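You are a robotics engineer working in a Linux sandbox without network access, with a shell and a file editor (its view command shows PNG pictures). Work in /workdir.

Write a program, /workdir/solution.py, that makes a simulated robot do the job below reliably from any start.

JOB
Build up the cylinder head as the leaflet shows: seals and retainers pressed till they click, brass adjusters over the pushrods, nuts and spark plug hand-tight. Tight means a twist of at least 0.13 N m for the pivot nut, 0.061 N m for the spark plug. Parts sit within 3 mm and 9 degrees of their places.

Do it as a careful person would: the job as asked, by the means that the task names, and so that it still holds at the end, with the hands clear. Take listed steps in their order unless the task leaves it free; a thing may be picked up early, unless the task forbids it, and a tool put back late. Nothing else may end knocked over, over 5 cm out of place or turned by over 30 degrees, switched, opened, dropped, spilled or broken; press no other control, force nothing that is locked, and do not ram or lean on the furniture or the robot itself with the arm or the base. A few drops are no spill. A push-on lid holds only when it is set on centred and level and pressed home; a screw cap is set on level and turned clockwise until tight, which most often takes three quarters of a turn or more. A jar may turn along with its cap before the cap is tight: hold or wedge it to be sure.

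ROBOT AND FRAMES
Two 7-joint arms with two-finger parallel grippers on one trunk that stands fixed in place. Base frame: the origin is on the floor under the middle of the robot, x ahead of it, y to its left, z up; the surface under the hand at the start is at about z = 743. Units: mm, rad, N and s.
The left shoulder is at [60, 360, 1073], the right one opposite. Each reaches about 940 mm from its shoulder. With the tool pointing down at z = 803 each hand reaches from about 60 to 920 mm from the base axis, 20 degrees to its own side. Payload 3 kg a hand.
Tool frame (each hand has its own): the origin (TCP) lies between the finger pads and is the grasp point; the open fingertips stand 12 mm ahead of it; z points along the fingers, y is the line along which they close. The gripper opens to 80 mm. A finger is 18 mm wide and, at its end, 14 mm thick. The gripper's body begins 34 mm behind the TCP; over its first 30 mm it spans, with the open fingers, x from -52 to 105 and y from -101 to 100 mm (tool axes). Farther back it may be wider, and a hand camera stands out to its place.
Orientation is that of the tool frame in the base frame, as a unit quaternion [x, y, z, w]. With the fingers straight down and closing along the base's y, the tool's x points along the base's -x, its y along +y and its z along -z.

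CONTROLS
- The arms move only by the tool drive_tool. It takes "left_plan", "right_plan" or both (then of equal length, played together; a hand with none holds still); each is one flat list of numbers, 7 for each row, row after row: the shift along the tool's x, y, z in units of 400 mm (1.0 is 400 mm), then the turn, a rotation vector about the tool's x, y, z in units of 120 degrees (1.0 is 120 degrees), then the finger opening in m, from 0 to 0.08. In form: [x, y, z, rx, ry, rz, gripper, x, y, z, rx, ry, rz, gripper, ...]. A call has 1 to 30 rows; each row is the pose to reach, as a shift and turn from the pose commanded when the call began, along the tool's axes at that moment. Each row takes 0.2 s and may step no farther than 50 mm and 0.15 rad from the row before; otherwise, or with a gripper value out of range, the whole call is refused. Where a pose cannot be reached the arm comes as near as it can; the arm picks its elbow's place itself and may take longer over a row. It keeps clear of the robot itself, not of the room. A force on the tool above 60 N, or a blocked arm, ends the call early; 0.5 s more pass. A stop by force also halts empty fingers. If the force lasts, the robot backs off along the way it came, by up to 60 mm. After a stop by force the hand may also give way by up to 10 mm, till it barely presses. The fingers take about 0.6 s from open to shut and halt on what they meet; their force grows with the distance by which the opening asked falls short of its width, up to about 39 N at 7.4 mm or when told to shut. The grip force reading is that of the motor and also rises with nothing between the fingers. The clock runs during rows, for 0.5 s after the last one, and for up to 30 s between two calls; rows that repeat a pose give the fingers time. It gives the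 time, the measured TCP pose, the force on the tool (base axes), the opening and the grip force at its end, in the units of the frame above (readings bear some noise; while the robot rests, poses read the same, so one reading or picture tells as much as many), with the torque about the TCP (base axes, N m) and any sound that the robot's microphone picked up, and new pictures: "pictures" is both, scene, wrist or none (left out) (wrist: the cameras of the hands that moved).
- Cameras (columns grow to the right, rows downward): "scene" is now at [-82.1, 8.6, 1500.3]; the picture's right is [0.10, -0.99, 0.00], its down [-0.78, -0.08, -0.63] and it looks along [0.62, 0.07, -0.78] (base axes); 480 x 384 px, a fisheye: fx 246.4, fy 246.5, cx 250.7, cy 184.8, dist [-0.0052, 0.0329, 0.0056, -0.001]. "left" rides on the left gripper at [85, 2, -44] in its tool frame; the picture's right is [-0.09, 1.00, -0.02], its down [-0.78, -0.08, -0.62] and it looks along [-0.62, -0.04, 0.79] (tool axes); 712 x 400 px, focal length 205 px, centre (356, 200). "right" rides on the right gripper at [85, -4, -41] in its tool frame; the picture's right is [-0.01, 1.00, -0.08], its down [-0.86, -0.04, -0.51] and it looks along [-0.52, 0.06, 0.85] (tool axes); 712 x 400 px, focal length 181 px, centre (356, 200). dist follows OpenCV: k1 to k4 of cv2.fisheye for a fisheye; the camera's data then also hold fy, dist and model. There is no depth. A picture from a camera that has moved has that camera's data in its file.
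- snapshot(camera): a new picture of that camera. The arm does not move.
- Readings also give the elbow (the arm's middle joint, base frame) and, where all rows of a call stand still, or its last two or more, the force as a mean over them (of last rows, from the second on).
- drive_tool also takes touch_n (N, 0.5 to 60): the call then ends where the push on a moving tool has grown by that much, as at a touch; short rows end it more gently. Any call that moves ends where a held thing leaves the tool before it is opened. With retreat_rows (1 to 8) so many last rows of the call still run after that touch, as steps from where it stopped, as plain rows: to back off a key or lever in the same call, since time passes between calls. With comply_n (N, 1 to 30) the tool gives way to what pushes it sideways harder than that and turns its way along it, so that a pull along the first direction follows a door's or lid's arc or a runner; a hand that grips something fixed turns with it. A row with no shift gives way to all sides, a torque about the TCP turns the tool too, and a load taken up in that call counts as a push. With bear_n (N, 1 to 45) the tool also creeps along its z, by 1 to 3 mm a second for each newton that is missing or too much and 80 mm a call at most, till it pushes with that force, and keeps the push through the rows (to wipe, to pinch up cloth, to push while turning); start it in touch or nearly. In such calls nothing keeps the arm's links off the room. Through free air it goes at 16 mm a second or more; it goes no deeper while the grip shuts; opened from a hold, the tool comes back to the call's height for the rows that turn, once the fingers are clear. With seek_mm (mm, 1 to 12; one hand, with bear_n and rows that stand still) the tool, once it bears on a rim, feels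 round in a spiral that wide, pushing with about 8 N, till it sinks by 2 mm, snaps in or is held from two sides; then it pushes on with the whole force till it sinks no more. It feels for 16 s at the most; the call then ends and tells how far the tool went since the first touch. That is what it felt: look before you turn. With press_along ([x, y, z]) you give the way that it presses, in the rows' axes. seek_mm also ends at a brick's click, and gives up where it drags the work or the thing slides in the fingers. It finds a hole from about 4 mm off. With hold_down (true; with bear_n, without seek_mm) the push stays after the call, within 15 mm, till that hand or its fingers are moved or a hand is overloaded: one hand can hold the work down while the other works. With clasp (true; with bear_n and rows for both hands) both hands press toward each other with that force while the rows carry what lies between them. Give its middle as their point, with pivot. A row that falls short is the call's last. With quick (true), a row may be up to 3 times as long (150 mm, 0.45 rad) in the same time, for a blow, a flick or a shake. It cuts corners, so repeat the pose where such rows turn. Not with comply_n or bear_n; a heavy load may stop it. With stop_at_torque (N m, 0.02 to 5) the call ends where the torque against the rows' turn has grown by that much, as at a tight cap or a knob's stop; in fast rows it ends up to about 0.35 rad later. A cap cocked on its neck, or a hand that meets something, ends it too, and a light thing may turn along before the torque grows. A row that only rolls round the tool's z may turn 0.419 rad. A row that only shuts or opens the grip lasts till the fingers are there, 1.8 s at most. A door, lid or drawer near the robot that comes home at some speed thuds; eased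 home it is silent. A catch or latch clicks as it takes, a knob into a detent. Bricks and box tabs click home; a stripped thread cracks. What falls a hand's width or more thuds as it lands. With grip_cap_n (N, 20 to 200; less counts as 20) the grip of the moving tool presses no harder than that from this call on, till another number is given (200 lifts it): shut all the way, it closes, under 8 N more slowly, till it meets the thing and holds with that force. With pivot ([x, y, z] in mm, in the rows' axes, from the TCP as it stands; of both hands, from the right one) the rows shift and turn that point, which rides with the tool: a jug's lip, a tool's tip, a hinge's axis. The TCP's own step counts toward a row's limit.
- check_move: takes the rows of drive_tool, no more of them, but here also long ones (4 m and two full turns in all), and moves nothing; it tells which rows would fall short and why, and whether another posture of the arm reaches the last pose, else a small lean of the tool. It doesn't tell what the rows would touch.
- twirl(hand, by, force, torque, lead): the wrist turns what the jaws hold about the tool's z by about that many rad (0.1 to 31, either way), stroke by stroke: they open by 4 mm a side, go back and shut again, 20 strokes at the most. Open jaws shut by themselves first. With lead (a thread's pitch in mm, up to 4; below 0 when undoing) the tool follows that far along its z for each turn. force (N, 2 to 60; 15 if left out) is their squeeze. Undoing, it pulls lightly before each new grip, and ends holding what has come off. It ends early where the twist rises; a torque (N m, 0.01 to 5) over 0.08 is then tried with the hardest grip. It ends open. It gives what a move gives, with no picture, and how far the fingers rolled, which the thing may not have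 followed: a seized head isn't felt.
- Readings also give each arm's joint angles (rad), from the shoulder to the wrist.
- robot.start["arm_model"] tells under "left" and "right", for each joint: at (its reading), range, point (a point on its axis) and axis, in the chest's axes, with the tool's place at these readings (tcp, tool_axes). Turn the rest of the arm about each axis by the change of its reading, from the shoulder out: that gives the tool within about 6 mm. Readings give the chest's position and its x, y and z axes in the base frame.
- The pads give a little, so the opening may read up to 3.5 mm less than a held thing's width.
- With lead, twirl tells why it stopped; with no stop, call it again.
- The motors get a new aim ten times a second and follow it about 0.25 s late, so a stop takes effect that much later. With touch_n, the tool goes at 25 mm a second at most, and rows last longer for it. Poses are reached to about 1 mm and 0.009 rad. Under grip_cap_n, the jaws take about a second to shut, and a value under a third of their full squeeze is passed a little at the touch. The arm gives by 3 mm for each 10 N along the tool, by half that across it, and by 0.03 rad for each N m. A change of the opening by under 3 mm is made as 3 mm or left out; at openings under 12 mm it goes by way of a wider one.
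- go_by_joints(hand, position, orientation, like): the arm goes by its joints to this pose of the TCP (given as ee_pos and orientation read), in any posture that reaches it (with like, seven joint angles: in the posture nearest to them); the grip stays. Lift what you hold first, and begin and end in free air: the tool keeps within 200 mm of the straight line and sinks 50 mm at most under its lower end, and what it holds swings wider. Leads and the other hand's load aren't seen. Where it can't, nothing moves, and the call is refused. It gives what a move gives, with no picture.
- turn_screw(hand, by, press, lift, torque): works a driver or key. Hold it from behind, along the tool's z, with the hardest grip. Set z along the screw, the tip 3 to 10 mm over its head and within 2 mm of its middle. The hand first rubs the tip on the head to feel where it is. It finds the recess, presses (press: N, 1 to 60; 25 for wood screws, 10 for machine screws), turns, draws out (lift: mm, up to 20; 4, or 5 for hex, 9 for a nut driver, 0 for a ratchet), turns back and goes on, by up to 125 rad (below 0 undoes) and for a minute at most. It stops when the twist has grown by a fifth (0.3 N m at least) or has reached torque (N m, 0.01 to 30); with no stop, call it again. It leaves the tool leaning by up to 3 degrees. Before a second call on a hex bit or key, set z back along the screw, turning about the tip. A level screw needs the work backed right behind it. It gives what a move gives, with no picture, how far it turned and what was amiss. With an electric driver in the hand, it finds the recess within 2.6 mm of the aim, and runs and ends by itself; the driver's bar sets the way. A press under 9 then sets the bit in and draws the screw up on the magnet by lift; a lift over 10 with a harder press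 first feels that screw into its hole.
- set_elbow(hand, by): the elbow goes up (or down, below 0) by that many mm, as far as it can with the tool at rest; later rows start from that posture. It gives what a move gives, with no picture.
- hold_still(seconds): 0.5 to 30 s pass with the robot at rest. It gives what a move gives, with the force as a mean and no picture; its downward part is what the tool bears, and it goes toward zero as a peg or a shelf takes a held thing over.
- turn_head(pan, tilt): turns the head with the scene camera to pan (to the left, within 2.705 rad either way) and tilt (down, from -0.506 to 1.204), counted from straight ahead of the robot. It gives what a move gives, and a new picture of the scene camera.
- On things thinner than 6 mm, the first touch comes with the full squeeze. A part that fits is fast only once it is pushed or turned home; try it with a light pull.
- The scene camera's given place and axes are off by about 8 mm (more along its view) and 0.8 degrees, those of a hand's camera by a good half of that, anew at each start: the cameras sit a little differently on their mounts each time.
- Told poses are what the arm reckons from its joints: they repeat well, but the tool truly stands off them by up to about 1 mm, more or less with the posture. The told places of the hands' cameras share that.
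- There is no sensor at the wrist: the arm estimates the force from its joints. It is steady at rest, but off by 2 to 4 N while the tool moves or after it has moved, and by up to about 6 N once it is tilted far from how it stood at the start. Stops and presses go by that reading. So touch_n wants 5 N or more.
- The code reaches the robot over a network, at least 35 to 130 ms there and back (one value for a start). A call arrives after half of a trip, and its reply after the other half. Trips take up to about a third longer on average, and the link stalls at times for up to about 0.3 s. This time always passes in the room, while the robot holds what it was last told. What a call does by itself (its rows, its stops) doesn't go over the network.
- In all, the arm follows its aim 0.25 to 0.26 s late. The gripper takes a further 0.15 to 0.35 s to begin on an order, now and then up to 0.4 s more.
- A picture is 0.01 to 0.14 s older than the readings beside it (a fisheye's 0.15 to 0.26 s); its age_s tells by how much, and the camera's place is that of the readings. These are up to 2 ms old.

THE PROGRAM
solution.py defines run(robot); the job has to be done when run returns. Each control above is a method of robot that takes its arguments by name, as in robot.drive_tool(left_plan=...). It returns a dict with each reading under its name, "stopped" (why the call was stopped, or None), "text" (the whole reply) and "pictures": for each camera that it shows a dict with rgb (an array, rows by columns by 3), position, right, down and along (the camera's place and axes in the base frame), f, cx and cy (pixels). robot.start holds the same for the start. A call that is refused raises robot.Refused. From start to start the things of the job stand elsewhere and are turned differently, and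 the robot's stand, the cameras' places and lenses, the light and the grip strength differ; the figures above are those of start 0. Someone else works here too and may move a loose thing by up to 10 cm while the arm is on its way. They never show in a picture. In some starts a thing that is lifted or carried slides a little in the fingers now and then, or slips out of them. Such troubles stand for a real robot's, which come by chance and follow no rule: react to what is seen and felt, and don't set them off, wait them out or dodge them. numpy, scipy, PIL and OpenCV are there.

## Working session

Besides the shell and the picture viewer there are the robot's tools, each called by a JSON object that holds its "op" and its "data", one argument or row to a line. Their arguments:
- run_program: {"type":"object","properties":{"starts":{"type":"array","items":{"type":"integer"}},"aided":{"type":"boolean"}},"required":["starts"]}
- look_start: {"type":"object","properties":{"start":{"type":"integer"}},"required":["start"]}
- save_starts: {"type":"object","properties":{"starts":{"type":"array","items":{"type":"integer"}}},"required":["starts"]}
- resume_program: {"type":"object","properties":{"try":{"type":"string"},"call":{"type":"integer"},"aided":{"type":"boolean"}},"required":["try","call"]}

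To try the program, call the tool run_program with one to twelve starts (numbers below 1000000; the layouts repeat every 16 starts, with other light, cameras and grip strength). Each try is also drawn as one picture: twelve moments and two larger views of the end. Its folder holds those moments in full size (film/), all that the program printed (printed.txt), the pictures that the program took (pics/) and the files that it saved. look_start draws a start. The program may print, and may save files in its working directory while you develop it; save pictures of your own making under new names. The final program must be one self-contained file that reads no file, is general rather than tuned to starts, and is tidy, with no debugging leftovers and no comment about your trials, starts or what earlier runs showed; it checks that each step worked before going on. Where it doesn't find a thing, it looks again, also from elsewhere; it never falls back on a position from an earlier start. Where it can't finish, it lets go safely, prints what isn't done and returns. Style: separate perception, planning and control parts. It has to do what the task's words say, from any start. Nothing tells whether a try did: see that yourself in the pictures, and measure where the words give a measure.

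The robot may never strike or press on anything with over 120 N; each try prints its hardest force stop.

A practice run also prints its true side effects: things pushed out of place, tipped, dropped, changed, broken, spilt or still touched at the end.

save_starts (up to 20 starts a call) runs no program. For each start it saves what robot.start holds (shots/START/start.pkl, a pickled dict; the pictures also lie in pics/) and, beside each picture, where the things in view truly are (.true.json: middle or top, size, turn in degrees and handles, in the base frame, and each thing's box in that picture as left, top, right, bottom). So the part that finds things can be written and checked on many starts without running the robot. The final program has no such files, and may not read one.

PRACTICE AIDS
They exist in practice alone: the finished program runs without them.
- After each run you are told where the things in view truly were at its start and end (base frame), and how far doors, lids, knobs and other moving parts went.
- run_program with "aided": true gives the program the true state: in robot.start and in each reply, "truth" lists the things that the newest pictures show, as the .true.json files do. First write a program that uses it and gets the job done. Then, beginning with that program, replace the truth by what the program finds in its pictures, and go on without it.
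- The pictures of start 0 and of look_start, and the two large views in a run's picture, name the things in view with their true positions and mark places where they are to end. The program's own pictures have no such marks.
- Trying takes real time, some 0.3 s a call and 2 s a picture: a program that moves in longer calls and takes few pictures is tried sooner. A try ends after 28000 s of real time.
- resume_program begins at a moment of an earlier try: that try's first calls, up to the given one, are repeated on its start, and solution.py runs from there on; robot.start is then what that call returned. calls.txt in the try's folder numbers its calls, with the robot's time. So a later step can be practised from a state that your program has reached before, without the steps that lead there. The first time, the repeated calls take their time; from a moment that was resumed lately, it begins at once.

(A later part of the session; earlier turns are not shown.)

```bash
cd /workdir; wc -l src/*.py dev/*; cat src/a_geometry.py src/b_models.py
```

```text
   246 src/a_geometry.py
   100 src/b_models.py
   220 src/c_fit.py
   133 src/d_scene.py
   270 src/e_parts.py
   100 src/f_reach.py
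   198 src/g_plan.py
   101 src/h_arm.py
     8 dev/NOTES.md
    48 dev/ba.py
    48 dev/base.py
    42 dev/dims.py
    14 dev/e1.py
    38 dev/e2.py
    25 dev/e3.py
    25 dev/e4.py
     9 dev/e5.py
    35 dev/e6.py
    29 dev/e7.py
    17 dev/e8.py
     7 dev/last.py
    56 dev/lib.py
     2 dev/mk.sh
     4 dev/par.sh
    13 dev/t1.py
    10 dev/t2.py
    14 dev/t3.py
     8 dev/t4.py
    11 dev/t5.py
    23 dev/t6.py
    12 dev/t7.py
     7 dev/t7b.py
    15 dev/t8.py
    18 dev/t9.py
    21 dev/util.py
    24 dev/v1.py
     1 dev/x1.npy
     1 dev/x1b.npy
    81 dev/xrig.py
  2034 total
import itertools
from dataclasses import dataclass, field, replace
from functools import cache, cached_property

import cv2
import numpy as np
from scipy import ndimage
from scipy.spatial.transform import Rotation

# ======================================================================================
# Geometry
# ======================================================================================

X, Y, Z = np.eye(3)
DOWN = np.diag([-1.0, 1.0, -1.0])
HANDS = ("left", "right")
rad = np.radians
norm = np.linalg.norm


def turn(vector):
    return cv2.Rodrigues(np.asarray(vector, float))[0]


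def turn_vector(matrix):
    return Rotation.from_matrix(matrix).as_rotvec()


def unit(v):
    return v / (norm(v, axis=-1, keepdims=True) + 1e-12)


def wrap(angle, period=2 * np.pi):
    return (angle + period / 2) % period - period / 2


def heading(v):
    return np.arctan2(v[1], v[0])


def shares(length, step):
    return np.linspace(0, 1, int(np.ceil(length / step)) + 1)


def circle(count):
    angles = np.arange(count) * 2 * np.pi / count
    return np.c_[np.cos(angles), np.sin(angles)]


class Pose:
    """A rigid placement: position p and axes R (as columns)."""

    def __init__(self, p=(0, 0, 0), R=None):
        self.p = np.array(p, float)
        self.R = np.eye(3) if R is None else R

    def __matmul__(self, other):
        return Pose(self.p + self.R @ other.p, self.R @ other.R)

    def inverse(self):
        return Pose(-self.R.T @ self.p, self.R.T)

    def apply(self, points):
        return np.asarray(points) @ self.R.T + self.p

    def local(self, points):
        return (np.asarray(points) - self.p) @ self.R

    def shifted(self, by):
        return Pose(self.p + by, self.R)

    def turned(self, vector):
        return Pose(self.p, turn(vector) @ self.R)

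    def at_height(self, z):
        return Pose([self.p[0], self.p[1], z], self.R)

    def toward(self, other, share):
        spin = turn_vector(other.R @ self.R.T)
        return Pose(self.p + share * (other.p - self.p), turn(share * spin) @ self.R)


class Solid:
    """An upright convex piece of a model between the heights z0 and z1.

    edges names what shows in pictures: t(op rim), b(ottom rim), s(ides).
    """

    SKIN = 0.25

    def __init__(self, z0, z1, edges, paint):
        self.z0, self.z1, self.edges, self.paint = z0, z1, edges, paint

    def entry(self, origin, rays, skin=0.0):
        """Ray parameter at which each ray enters the solid shrunk by skin; inf if never."""
        dz = np.where(abs(rays[:, 2]) < 1e-9, 1e-9, rays[:, 2])
        a, b = (self.z0 + skin - origin[2]) / dz, (self.z1 - skin - origin[2]) / dz
        near, far = self.span(origin[:2], rays[:, :2], skin)
        near = np.maximum(near, np.minimum(a, b))
        far = np.minimum(far, np.maximum(a, b))
        return np.where((near < far) & (far > 0), near, np.inf)

    def distance(self, points):
        side = self.side_distance(points[:, :2])
        cap = np.maximum(self.z0 - points[:, 2], points[:, 2] - self.z1)
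        outside = np.hypot(np.maximum(side, 0), np.maximum(cap, 0))
        return outside + np.minimum(np.maximum(side, cap), 0)

    def shell(self, step):
        """Points on the solid's surface, about step apart."""
        ring = [a + np.outer(shares(norm(b - a), step)[1:], b - a)
                for a, b in zip(self.corners, np.roll(self.corners, -1, 0))]
        ring = np.concatenate(ring)
        across = (a + (b - a) * shares(b - a, step) for a, b in zip(ring.min(0), ring.max(0)))
        cap = np.array(list(itertools.product(*across)))
        cap = cap[self.side_distance(cap) < -step / 3]
        levels = [(ring, self.z0 + k * (self.z1 - self.z0)) for k in shares(self.z1 - self.z0, step)]
        levels += [(cap, self.z0), (cap, self.z1)]
        return np.concatenate([np.c_[xy, np.full(len(xy), z)] for xy, z in levels])

    @cached_property
    def hull(self):
        return self.shell(40)

    def uprights(self, corners, step):
        count = min(30, max(1, int((self.z1 - self.z0) / step)))
        z = self.z0 + (self.z1 - self.z0) * (np.arange(count) + 0.5) / count
        points = np.array([[x, y, h] for x, y in corners for h in z])
        return points, np.tile(Z, (len(points), 1))


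class Round(Solid):
    """A cylinder; rings are radii of further circles on its top, such as a bore."""

    def __init__(self, r, z0, z1, at=(0, 0), rings=(), edges="tbs", paint="metal"):
        super().__init__(z0, z1, edges, paint)
        self.r, self.at, self.rings = r, np.array(at, float), rings
        self.corners = self.at + r * circle(12)

    def span(self, origin, rays, skin):
        o = origin - self.at
        a = (rays * rays).sum(1) + 1e-12
        b = rays @ o
        root = np.sqrt(np.maximum(b * b - a * (o @ o - (self.r - skin) ** 2), 0))
        return (-b - root) / a, (-b + root) / a

    def side_distance(self, xy):
        return norm(xy - self.at, axis=1) - self.r

    def lines(self, eye, step):
        circles = [(r, self.z1) for r in self.rings]
        circles += [(self.r, z) for e, z in (("t", self.z1), ("b", self.z0)) if e in self.edges]
        for r, z in circles:
            cos, sin = circle(4 * max(3, int(1.6 * r / step))).T
            yield np.c_[self.at + r * np.c_[cos, sin], 0 * cos + z], np.c_[-sin, cos, 0 * cos]
        away = eye[:2] - self.at
        if "s" in self.edges and norm(away) > 2 * self.r:
            a = heading(away) + np.array([-1, 1]) * np.arccos(self.r / norm(away))
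            yield self.uprights(self.at + self.r * np.c_[np.cos(a), np.sin(a)], step)


class Prism(Solid):
    """A prism over a convex outline that runs counter-clockwise."""

    def __init__(self, corners, z0, z1, edges="tbs", paint="metal"):
        super().__init__(z0, z1, edges, paint)
        self.corners = np.array(corners, float)
        self.sides = np.roll(self.corners, -1, 0) - self.corners
        self.normals = unit(self.sides[:, ::-1] * [1, -1])
        self.offsets = (self.normals * self.corners).sum(1)

    def span(self, origin, rays, skin):
        rate = rays @ self.normals.T
        rate = np.where(abs(rate) < 1e-9, 1e-9, rate)
        t = (self.offsets - skin - self.normals @ origin) / rate
        return np.where(rate < 0, t, -np.inf).max(1), np.where(rate > 0, t, np.inf).min(1)

    def side_distance(self, xy):
        return (xy @ self.normals.T - self.offsets).max(1)

    def lines(self, eye, step):
        for e, z in (("t", self.z1), ("b", self.z0)):
            for corner, side in zip(self.corners, self.sides) if e in self.edges else ():
                count = min(24, max(1, int(norm(side) / step)))
                xy = corner + np.outer((np.arange(count) + 0.75) / (count + 0.5), side)
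                yield np.c_[xy, np.full(count, z)], np.tile([*unit(side), 0], (count, 1))
        facing = self.normals @ eye[:2] > self.offsets
        if "s" in self.edges and facing.any():
            yield self.uprights(self.corners[facing != np.roll(facing, 1)], step)


def box(x0, x1, y0, y1, z0, z1, **look):
    (x0, x1), (y0, y1) = sorted((x0, x1)), sorted((y0, y1))
    return Prism([(x0, y0), (x1, y0), (x1, y1), (x0, y1)], z0, z1, **look)


def hexagon(flats, z0, z1, at=(0, 0), **look):
    """A hexagonal prism with corners on the x axis and flats facing along y."""
    return Prism(circle(6) * flats / np.sqrt(3) + at, z0, z1, **look)


@dataclass
class Body:
    """Solids, scaled and placed."""

    solids: list
    pose: Pose
    scale: float = 1.0

    def place(self, points):
        return self.pose.apply(np.asarray(points) * self.scale)

    def local(self, points):
        return self.pose.local(points) / self.scale

    def entries(self, eye, points, skin=0.0):
        """Per solid, the share of the way from eye to each point at which it is met."""
        origin = self.local(eye)
        rays = self.local(points) - origin
        return np.array([s.entry(origin, rays, skin) for s in self.solids])

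    def hides(self, eye, points, skin=Solid.SKIN):
        return (self.entries(eye, points, skin) < 1).any(0)

    def distance(self, points):
        local = self.local(points)
        return np.min([s.distance(local) for s in self.solids], 0) * self.scale

    @cached_property
    def hull(self):
        return self.place(np.concatenate([s.hull for s in self.solids]))

    def gap(self, points, margins, enough):
        """The least distance to the points, less their margins; enough if it is at least that."""
        pad = enough + margins[:, None]
        near = ((points > self.hull.min(0) - pad) & (points < self.hull.max(0) + pad)).all(1)
        return min(enough, (self.distance(points[near]) - margins[near]).min()) if near.any() else enough

    def outline(self, eye, step):
        """Model points and tangents on the edges that the body shows to an eye."""
        lines = [line for s in self.solids for line in s.lines(self.local(eye), step)]
        points, tangents = (np.concatenate(part) for part in zip(*lines))
        shown = ~self.hides(eye, self.place(points))
        return points[shown], tangents[shown]


# ======================================================================================
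# Models: nominal shapes in mm. The kit's size at hand is measured as one scale factor.
# ======================================================================================

# Head frame: origin on the deck between the studs, x toward the pushrods, z up.
DECK_HEIGHT = 82.6
BOARD_TOP = -64.2
SIDES = (22.0, -22.0)
VALVE_X, PUSHROD_X, PLUG_Y = -26.0, 26.0, -76.0
VALVE_TOP, STUD_TOP, GUIDE_TOP, BOSS_TOP = 39.3, 58.5, 5.5, -0.7

FINGER_TIP = 12.0
PAINTS = ("table", "wood", "metal", "black", "brass", "green", "blue", "white")


def head_solids():
    solids = [
        box(-74.8, 74.8, -130.4, 98.2, -DECK_HEIGHT + 0.5, BOARD_TOP, paint="wood"),
        box(-47, 47, -51, 51, BOARD_TOP, 0, edges=""),
        box(-62.2, 62.2, -50.6, 67.9, BOARD_TOP + 8, -13.4, edges="t"),
        box(-22.5, 22.5, -94, -50, BOARD_TOP, -20.9, edges=""),
        Round(14.8, -20.9, BOSS_TOP, (0, PLUG_Y), rings=(7.4,), edges="ts"),
    ]
    for y in SIDES:
        valve, stud, guide = (VALVE_X, y), (0, y), (PUSHROD_X, y)
        solids += [
            Round(6.25, 0, 2.8, valve, paint="brass"),
            Round(4.15, 2.8, 26, valve, edges="s"),
            Round(2.7, 26, VALVE_TOP - 0.3, valve, edges="ts"),
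            hexagon(10.7, 0, 2.8, stud, edges="b", paint="black"),
            Round(4.73, 2.8, 40, stud, edges="ts", paint="black"),
            Round(2.88, 40, STUD_TOP - 0.5, stud, edges="ts", paint="black"),
            Round(7.45, 0, GUIDE_TOP, guide),
            hexagon(12, 0, 5.3, (1.5 * y, 0), paint="black"),
        ]
    screws = itertools.product((-63.1, 63.1), (-119.2, 87))
    return solids + [Round(3.85, BOARD_TOP, BOARD_TOP + 0.8, at, edges="t") for at in screws]


HEAD = head_solids()

# Rack frame: origin on the table under the block's middle, y along the block.
RACK = [
    box(-18, 18, -75, 75, 2, 32, edges="ts", paint="wood"),
    box(-18, 18, -88, 88, 0, 2, edges="t", paint="wood"),
    Round(7.6, 31.5, 32, (0, -52), edges="t", paint="black"),
]

# Leaflet frame: origin in the middle of its front foot, x to the rear, y up, z along the foot.
LEAFLET = [Prism([(0, 0), (182, 0), (146, 250), (144, 250)], -198, 198)]
LEAFLET_FACE = [Prism([(0, 0), (1, 0), (145, 250), (144, 250)], -198, 198)]
LEAFLET_FOOT = [Prism([(0, 0), (1, 0), (0.5, 0.5)], -150, 150, edges="s")]

# Part frames: origin in the middle of the underside as fitted, z up; a rocker's adjuster at +x.
SHAPES = {
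    "seal": [Round(6.4, 0, 11, rings=(4.5,), paint="green")],
    "spring": [Round(10.4, 0, 27, rings=(7.4,), paint="blue")],
    "retainer": [Round(11, 0, 8.4, rings=(3.2,), paint="brass")],
    "pushrod": [Round(3, 0, 89.5, edges="ts")],
    "rocker": [
        box(-22, 33, -8, 8, 0, 11, paint="black"),
        Prism([(-33, -4.3), (-22, -8), (-22, 8), (-33, 4.3)], 3, 11, paint="black"),
        Round(4, 10.5, 11, edges="t", paint="black"),
        hexagon(9, 11, 15, (26, 0), paint="brass"),
        Round(2, 15, 18, (26, 0), edges="", paint="brass"),
    ],
    "nut": [hexagon(14, 0, 13), Round(3.4, 12.5, 13, edges="t", paint="black")],
    "plug": [
        Round(7, 0, 12, edges="bs", paint="black"),
        Round(10.3, 12, 20, edges="bs"),
        hexagon(20.6, 20, 30),
        Round(6.5, 30, 61, edges="ts", paint="white"),
        Round(2.9, 61, 70, edges="ts"),
    ],
}


def finger_pads(opening):
    """The dark pads and their white backs, in the tool frame."""
    h = opening / 2
    return [box(-8.75, 8.75, k * (h + a), k * (h + b), -6, 9.5)
            for k in (-1, 1) for a, b in ((0, 9.2), (9.2, 14.3))]


def fingers(opening, tip=FINGER_TIP):
    h = opening / 2
    pieces = ((9, 0, 14.3, -6.5, tip), (10, 8, 21, -15, -6), (11, 11, 27, -35, -15))
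    return [box(-w, w, k * (h + a), k * (h + b), z0, z1) for k in (-1, 1) for w, a, b, z0, z1 in pieces]


def hand_screen(opening):
    """What of the hand its own camera has in front of it."""
    return [box(-24, 24, -101, 101, -100, -34), *fingers(opening, 10)]


PALM = [box(-22, 22, -101, 101, -110, -34), Round(32, -110, -70), box(-52, -20, -18, 18, -84, -45)]
CAMERA_CASE = box(-15, 15, -14, 14, -28, -2)
WRIST = [Round(46, -120, -110), box(-46, 46, -86, 86, -175, -120), Round(56, -262, -175)]
```

```bash
cd /workdir; cat src/c_fit.py src/d_scene.py
```

```text
# ======================================================================================
# Perception: cameras and edge fitting
# ======================================================================================


class View:
    """A hand camera's picture. fix is the shared, estimated error of the camera's mount."""

    def __init__(self, hand, picture, mount, fix, opening):
        self.hand, self.fix, self.opening = hand, fix, opening
        self.told = told_camera(picture)
        self.tool = self.told @ mount.inverse()
        self.f = picture["f"]
        self.centre = np.array([picture["cx"], picture["cy"]]) - 0.5
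        self.rgb = np.ascontiguousarray(picture["rgb"])
        self.size = np.array(self.rgb.shape[1::-1])
        self.tone = cv2.GaussianBlur(np.sqrt(self.rgb.astype(np.float32) + 10), (0, 0), 0.6)

    def camera(self, fix=None):
        fix = self.fix if fix is None else fix
        return self.told @ Pose(fix[:3], turn(fix[3:]))

    def project(self, points, fix=None):
        q = self.camera(fix).local(points)
        return q[..., :2] / np.maximum(q[..., 2:], 1.0) * self.f + self.centre

    def rays(self, pixels):
        flat = (np.asarray(pixels, float) - self.centre) / self.f
        return np.concatenate([flat, np.ones_like(flat[..., :1])], -1) @ self.camera().R.T

    def on_level(self, pixels, z):
        eye, rays = self.camera().p, self.rays(pixels)
        return eye + rays * (z - eye[2]) / np.minimum(rays[..., 2:], -1e-3)

    def render(self, bodies, grow=0):
        """Per pixel, the index in PAINTS of the model surface that shows there; 0 for none."""
        canvas, camera = np.zeros(self.rgb.shape[:2], np.uint8), self.camera()
        pieces = [(camera.local(b.place(s.hull)), s.paint) for b in bodies for s in b.solids]
        for points, paint in sorted(pieces, key=lambda piece: -norm(piece[0].mean(0))):
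            points = points[points[:, 2] > 8]
            if len(points) > 2:
                pixels = (points[:, :2] / points[:, 2:] * self.f + self.centre) * 8
                rim = cv2.convexHull(pixels.round().astype(np.int32))
                cv2.fillConvexPoly(canvas, rim, PAINTS.index(paint), shift=3)
        return cv2.dilate(canvas, np.ones((2 * grow + 1,) * 2, np.uint8))

    @cached_property
    def free(self):
        """Mask of the pixels in which the hand itself does not show."""
        hand = self.render([Body(hand_screen(self.opening), self.tool)], 5)
        return np.pad(hand[1:-1, 1:-1] == 0, 1)

    @cached_property
    def light(self):
        """Logarithm of the colours, so that shade only adds a constant."""
        return np.log(cv2.GaussianBlur(self.rgb.astype(np.float32), (0, 0), 0.7) + 6)

    @cached_property
    def edges(self):
        """How clear an edge each pixel lies on, for eight directions across the edge."""
        dx, dy = (cv2.Sobel(self.tone, -1, *order, scale=1 / 8) for order in ((1, 0), (0, 1)))
        xx, xy, yy = (dx * dx).sum(2), (dx * dy).sum(2), (dy * dy).sum(2)
        maps = []
        for angle in np.arange(8) * np.pi / 8:
            c, s = float(np.cos(angle)), float(np.sin(angle))
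            power = c * c * xx + 2 * c * s * xy + s * s * yy
            clear = cv2.GaussianBlur((power / (xx + yy + 0.08)) ** 2, (0, 0), 0.7)
            maps.append((clear - cv2.blur(clear, (13, 13))).astype(np.float16))
        return np.pad(np.array(maps)[:, 1:-1, 1:-1], ((0, 0), (1, 1), (1, 1)))

    def sees(self, points, others=(), border=4):
        """Which points lie in the picture, hidden neither by the hand nor by other bodies."""
        pixels, eye = self.project(points), self.camera().p
        seen = ((pixels > border) & (pixels < self.size - 1 - border)).all(1)
        for body in [Body(hand_screen(self.opening), self.tool), *others]:
            seen &= ~body.hides(eye, points, -0.7)
        return seen


def told_camera(picture):
    axes = np.stack([picture["right"], picture["down"], picture["along"]], 1)
    return Pose(picture["position"], Rotation.from_matrix(axes).as_matrix())


def sample(image, pixels):
    """Bilinear values of an image at an array of pixel positions."""
    flat = pixels.reshape(-1, 2).astype(np.float32)
    padded = np.resize(flat, (len(flat) // 512 + 1, 512, 2))
    values = cv2.remap(image, padded, None, cv2.INTER_LINEAR, borderMode=cv2.BORDER_REPLICATE)
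    values = values.reshape(-1, *image.shape[2:])[:len(flat)]
    return values.reshape(*pixels.shape[:-1], *image.shape[2:])


class Trace:
    """The edges of one body in one view, with the picture's contrast across each."""

    CLEAR_EDGE = 0.45

    def __init__(self, view, body, reach, others=()):
        self.view = view
        eye = view.camera().p
        step = max(2.0, reach / 2) * norm(eye - body.pose.p) / view.f
        points, tangents = body.outline(eye, max(step, 0.9))
        world = body.place(points)
        seen = view.sees(world, others) if others is not None else np.ones(len(world), bool)
        self.points, self.shown = points[seen], seen.mean()
        self.pixels = view.project(world[seen])
        along = unit(view.project(body.place(self.points + 0.1 * tangents[seen])) - self.pixels)
        self.normals = along[:, ::-1] * [1, -1]
        self.blur = max(0.5, reach / 6)
        self.offsets = np.arange(-reach - 3 * self.blur, reach + 3.01 * self.blur, self.blur / 2)
        self.contrast = self.peaks = np.zeros((0, len(self.offsets)))
        if seen.any():
            self.measure(along)

    def measure(self, along):
        across = self.pixels[:, None] + self.offsets[:, None] * self.normals[:, None]
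        aside = 1.4 * self.blur * along[:, None]
        profile = sum(sample(self.view.tone, across + k * aside) for k in (-1, 0, 1)) / 3
        slope = 4 * norm(ndimage.gaussian_filter1d(profile, 2, 1, order=1, mode="nearest"), axis=2)
        before, after = np.roll(slope, 1, 1), np.roll(slope, -1, 1)
        crest = (slope > before) & (slope >= after)
        crest[:, :4] = crest[:, -4:] = False
        bend = np.minimum(before + after - 2 * slope, -1e-6)
        self.peaks = self.offsets + self.blur / 2 * np.clip((before - after) / (2 * bend), -1, 1)
        self.contrast = slope * crest

    def scores(self, body, moves):
        """Summed clearness of the picture's edges under the body's, for each adjustment in moves."""
        camera, arms = self.view.camera(), body.place(self.points) - body.pose.p
        effects = [np.tile(axis, (len(arms), 1)) for axis in (X, Y, Z)]
        effects = np.array(effects + [np.cross(Z, arms), arms / body.scale]) @ camera.R
        base, moves = camera.local(arms + body.pose.p).astype(np.float32), moves.astype(np.float32)
        x, y, z = (base[:, i] + moves @ effects[..., i].astype(np.float32) for i in range(3))
        zoom = np.float32(self.view.f) / np.maximum(z, 1)
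        column, row = (np.clip(a * zoom + np.float32(c + 0.5), 0, int(n) - 1).astype(np.int32)
                       for a, c, n in zip((x, y), self.view.centre, self.view.size))
        direction = np.rint(heading(self.normals.T) * 8 / np.pi).astype(int) % 8
        return self.view.edges[direction, row, column].sum(1, dtype=np.float32)

    def shift(self, body, fix=None):
        moved = self.view.project(body.place(self.points), fix) - self.pixels
        return (moved * self.normals).sum(1)

    def match(self, shift, spread):
        """Miss and weight of the likeliest picture edge for each model point."""
        near = np.exp(-0.5 * ((self.peaks - shift[:, None]) / spread) ** 2)
        best = np.arange(len(shift)), (self.contrast * near).argmax(1)
        power = self.contrast[best] ** 2
        return self.peaks[best] - shift, near[best] * power / (power + self.CLEAR_EDGE ** 2)


@dataclass
class Fit:
    values: np.ndarray
    sigma: np.ndarray
    support: list
    shown: list


def fit_edges(arrange, prior, reaches=(4, 2), start=None):
    """Find the values with which model edges fall on picture edges.

    arrange(values) lists (view, body, camera fix or None, screening bodies); prior gives
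    each value's expected size; reaches are the search widths, in pixels, of the rounds.
    """
    prior = np.asarray(prior, float)
    values = np.zeros(len(prior)) if start is None else np.array(start, float)
    for reach in reaches:
        traces = [Trace(view, body, reach, others) for view, body, _, others in arrange(values)]

        def shifts(v):
            return np.concatenate([t.shift(b, fix) for t, (_, b, fix, _) in zip(traces, arrange(v))])

        base = shifts(values)
        slopes = np.stack([shifts(values + 1e-3 * d) - base for d in np.diag(prior)], 1) * 1e3
        cuts = np.cumsum([len(t.points) for t in traces])[:-1]
        step = np.zeros(len(prior))
        for spread in np.geomspace(0.7 * reach, max(0.6, 0.2 * reach), 8):
            parts = np.split(base + slopes @ step, cuts)
            matches = [t.match(part, spread) for t, part in zip(traces, parts)]
            miss, weight = (np.concatenate(m) for m in zip(*matches))
            weighted = slopes.T * weight / spread ** 2
            stiffness = weighted @ slopes + np.eye(len(prior))
            step += np.linalg.solve(stiffness, weighted @ miss - values / prior - step)
        values = values + step * prior
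    sigma = np.sqrt(np.diag(np.linalg.inv(stiffness))) * prior
    support = [w.mean() if len(w) else 0.0 for _, w in matches]
    return Fit(values, sigma, support, [t.shown for t in traces])


def adjusted(body, values):
    """A body shifted by values[:3], turned about z by values[3] and grown by values[4]."""
    shift, (yaw, growth) = values[:3], np.append(values, (0, 0))[3:5]
    return Body(body.solids, body.pose.shifted(shift).turned(Z * yaw), body.scale + growth)


def span(limit, step):
    return np.arange(-round(limit / step), round(limit / step) + 1) * step


def lattice(xs=(0,), ys=(0,), zs=(0,), yaws=(0,), growths=(0,), axes=None):
    """All combinations of adjustments, with the shifts along the given axes."""
    moves = np.stack(np.meshgrid(xs, ys, zs, yaws, growths), -1).reshape(-1, 5).astype(float)
    moves[:, :3] = moves[:, :3] @ (np.eye(3) if axes is None else axes).T
    return moves


def search_edges(views, body, moves, others=()):
    """The adjusted body whose edges fall best on picture edges, and its score."""
    traces = [Trace(view, body, 6, others) for view in views]
    scores = sum(trace.scores(body, moves) for trace in traces)
    count = sum(len(trace.points) for trace in traces)
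    return scores.max() / (count + 10), adjusted(body, moves[scores.argmax()])


def best_scored(results):
    return max(results, key=lambda result: result[0])


# ======================================================================================
# Perception: the fixed things of the scene
# ======================================================================================

TABLE_GUESS = 743.0
MOUNT_ERROR = (3, 3, 5, 0.006, 0.006, 0.006)
WARMTH = {"table": 0.0, "wood": 1.0, "brass": 0.9, "metal": 0.35, "black": 0.3}


def paint_probes(solids, foot, step, margin=22):
    """Points on and round a model that show from its front, with how reddish each should be."""
    body = Body(solids, Pose())
    rim = np.concatenate([s.corners for s in solids if isinstance(s, Prism)])
    xs, ys = (np.arange(a - margin, b + margin, step) for a, b in zip(rim.min(0), rim.max(0)))
    ground = np.array([(x, y, foot) for x in xs for y in ys])
    eye = np.array([-1500.0, 0.0, 4000.0])
    shares = np.vstack([body.entries(eye, ground), np.ones(len(ground))])
    points = eye + (ground - eye) * shares.min(0)[:, None]
    warmth = np.array([WARMTH[s.paint] for s in solids] + [WARMTH["table"]])[shares.argmin(0)]
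    hidden = [body.hides(np.array([-220.0, y, 300.0]), points) for y in (-120, 120)]
    shown = ~np.any(hidden, 0)
    return points[shown], warmth[shown]


def search_by_paint(views, probes, spots, yaws, count):
    """The count best poses, among a grid of spots and yaws, at which the probes' colours show."""
    points, expected = probes
    score = np.zeros((len(yaws), *spots.shape[:2]))
    for view in views:
        warmth = np.where(view.free, view.light[..., 0] - view.light[..., 1], np.nan)
        for i, yaw in enumerate(yaws):
            seen = sample(warmth, view.project(spots[:, :, None] + points @ turn(Z * yaw).T))
            known = np.isfinite(seen)
            seen, n = np.nan_to_num(seen), known.sum(-1) + 1e-6
            mean_seen, mean_expected = seen.sum(-1) / n, known @ expected / n
            together = seen @ expected / n - mean_seen * mean_expected
            spread_seen = (seen ** 2).sum(-1) / n - mean_seen ** 2 + 0.05 ** 2
            spread_expected = known @ expected ** 2 / n - mean_expected ** 2 + 0.15 ** 2
            likeness = np.maximum(together, 0) / np.sqrt(spread_seen * spread_expected)
            score[i] += likeness ** 3 * n / len(points)
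    peaks = np.argwhere(score == ndimage.maximum_filter(score, 3))
    peaks = sorted(map(tuple, peaks), key=lambda i: -score[i])[:count]
    return [Pose(spots[i[1:]], turn(Z * yaws[i[0]])) for i in peaks]


def grid(xs, ys, z):
    x, y = np.meshgrid(xs, ys, indexing="ij")
    return np.dstack([x, y, np.full(x.shape, z)])


def mean_support(fit, count):
    return np.average(fit.support[:count], weights=np.add(fit.shown[:count], 0.02))


def mount_shift(views):
    """How far a camera stands off its told place, from where it sees the finger pads."""
    moves = lattice(span(10.5, 0.7), span(10.5, 0.7), span(22, 1.4))
    scores = 0
    for view in views:
        pads = Body(finger_pads(view.opening), view.tool)
        turned = np.c_[moves[:, :3] @ view.camera().R.T, moves[:, 3:]]
        scores = scores + Trace(view, pads, 6, None).scores(pads, turned)
    return views[0].fix[:3] - moves[scores.argmax(), :3]


def search_head(views, guess):
    """Match the head in single views, then settle its distance and size by all of them."""
    results = []
    for view in sorted(views, key=lambda v: -len(Trace(v, guess, 6).points))[:3]:
        camera = view.camera()
        moves = lattice(span(22, 2.2), span(22, 2.2), (0,), span(0.09, 0.03), span(0.1, 0.02), camera.R)
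        _, head = search_edges([view], guess, moves)
        sight = (head.pose.p - camera.p) / head.scale
        slides = np.outer(1 - head.scale + span(0.12, 0.004), [*sight, 0, 1])
        results.append(search_edges(views, head, slides))
    return best_scored(results)


def find_head(views):
    """The head's rough place, or None."""
    spots = grid(np.arange(380, 900, 11), span(620, 11), TABLE_GUESS + DECK_HEIGHT)
    probes = paint_probes(HEAD, -DECK_HEIGHT, 16)
    poses = search_by_paint(views, probes, spots, rad(span(56, 8)), 3)
    score, head = best_scored(search_head(views, Body(HEAD, pose)) for pose in poses)
    return head if score > 0.09 else None


def calibrate(views, head):
    """Fit the head's place and size together with the errors of the cameras' mounts."""
    fixes = {view.hand: view.fix for view in views}

    def arrange(values):
        body, fix = adjusted(head, values[:5]), dict(zip(fixes, values[5:].reshape(-1, 6)))
        pads = [(v, Body(finger_pads(v.opening), v.tool), fix[v.hand], None) for v in views]
        return [(v, body, fix[v.hand], ()) for v in views] + pads

    prior = (5, 5, 5, 0.05, 0.03) + MOUNT_ERROR * len(fixes)
    fit = fit_edges(arrange, prior, (4, 3, 2, 1.5), np.concatenate([np.zeros(5), *fixes.values()]))
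    for fix, values in zip(fixes.values(), fit.values[5:].reshape(-1, 6)):
        fix[:] = values
    return mean_support(fit, len(views)), adjusted(head, fit.values)


def refit(views, body, prior, reaches, others=()):
    """Refine a body's place by its edges; prior bounds its shift, turn and growth."""
    fit = fit_edges(lambda values: [(v, adjusted(body, values), None, others) for v in views], prior, reaches)
    return mean_support(fit, len(views)), adjusted(body, fit.values)


def find_rack(views, head):
    middle = head.place([0, 0, -DECK_HEIGHT])
    spots = grid(span(200, 9), span(420, 9), 0) @ head.pose.R.T + middle
    points, warmth = paint_probes(RACK, 0, 11, 18)
    yaws = heading(head.pose.R[:, 0]) + rad(span(30, 10))
    moves = lattice(span(14, 2), span(14, 2), (0,), span(0.1, 0.02))
    poses = search_by_paint(views[::2], (points * head.scale, warmth), spots, yaws, 6)
    _, rack = best_scored(search_edges(views, Body(RACK, pose, head.scale), moves, [head]) for pose in poses)
    return refit(views, rack, (2, 2, 0.5, 0.02), (3, 2), [head])


def find_leaflet(views, head):
    """Find the foot line of the leaflet behind the head first, and then its whole outline."""
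    upright, results = turn(X * np.pi / 2), []
    for y in (-120, -40, 40, 120):
        foot = Body(LEAFLET_FOOT, Pose(head.place([170, y, -DECK_HEIGHT]), head.pose.R @ upright))
        moves = lattice(span(110, 2), (0,), (0,), span(0.36, 0.012), axes=head.pose.R)
        face = Body(LEAFLET_FACE, search_edges(views, foot, moves, [head])[1].pose)
        moves = lattice(span(8, 2.7), span(50, 2), (0,), (0,), span(0.08, 0.01), face.pose.R @ upright.T)
        results.append(search_edges(views, face, moves, [head]))
    support, face = refit(views, best_scored(results)[1], (3, 3, 0.1, 0.02, 0.02), (4, 2), [head])
    return support, replace(face, solids=LEAFLET)
```

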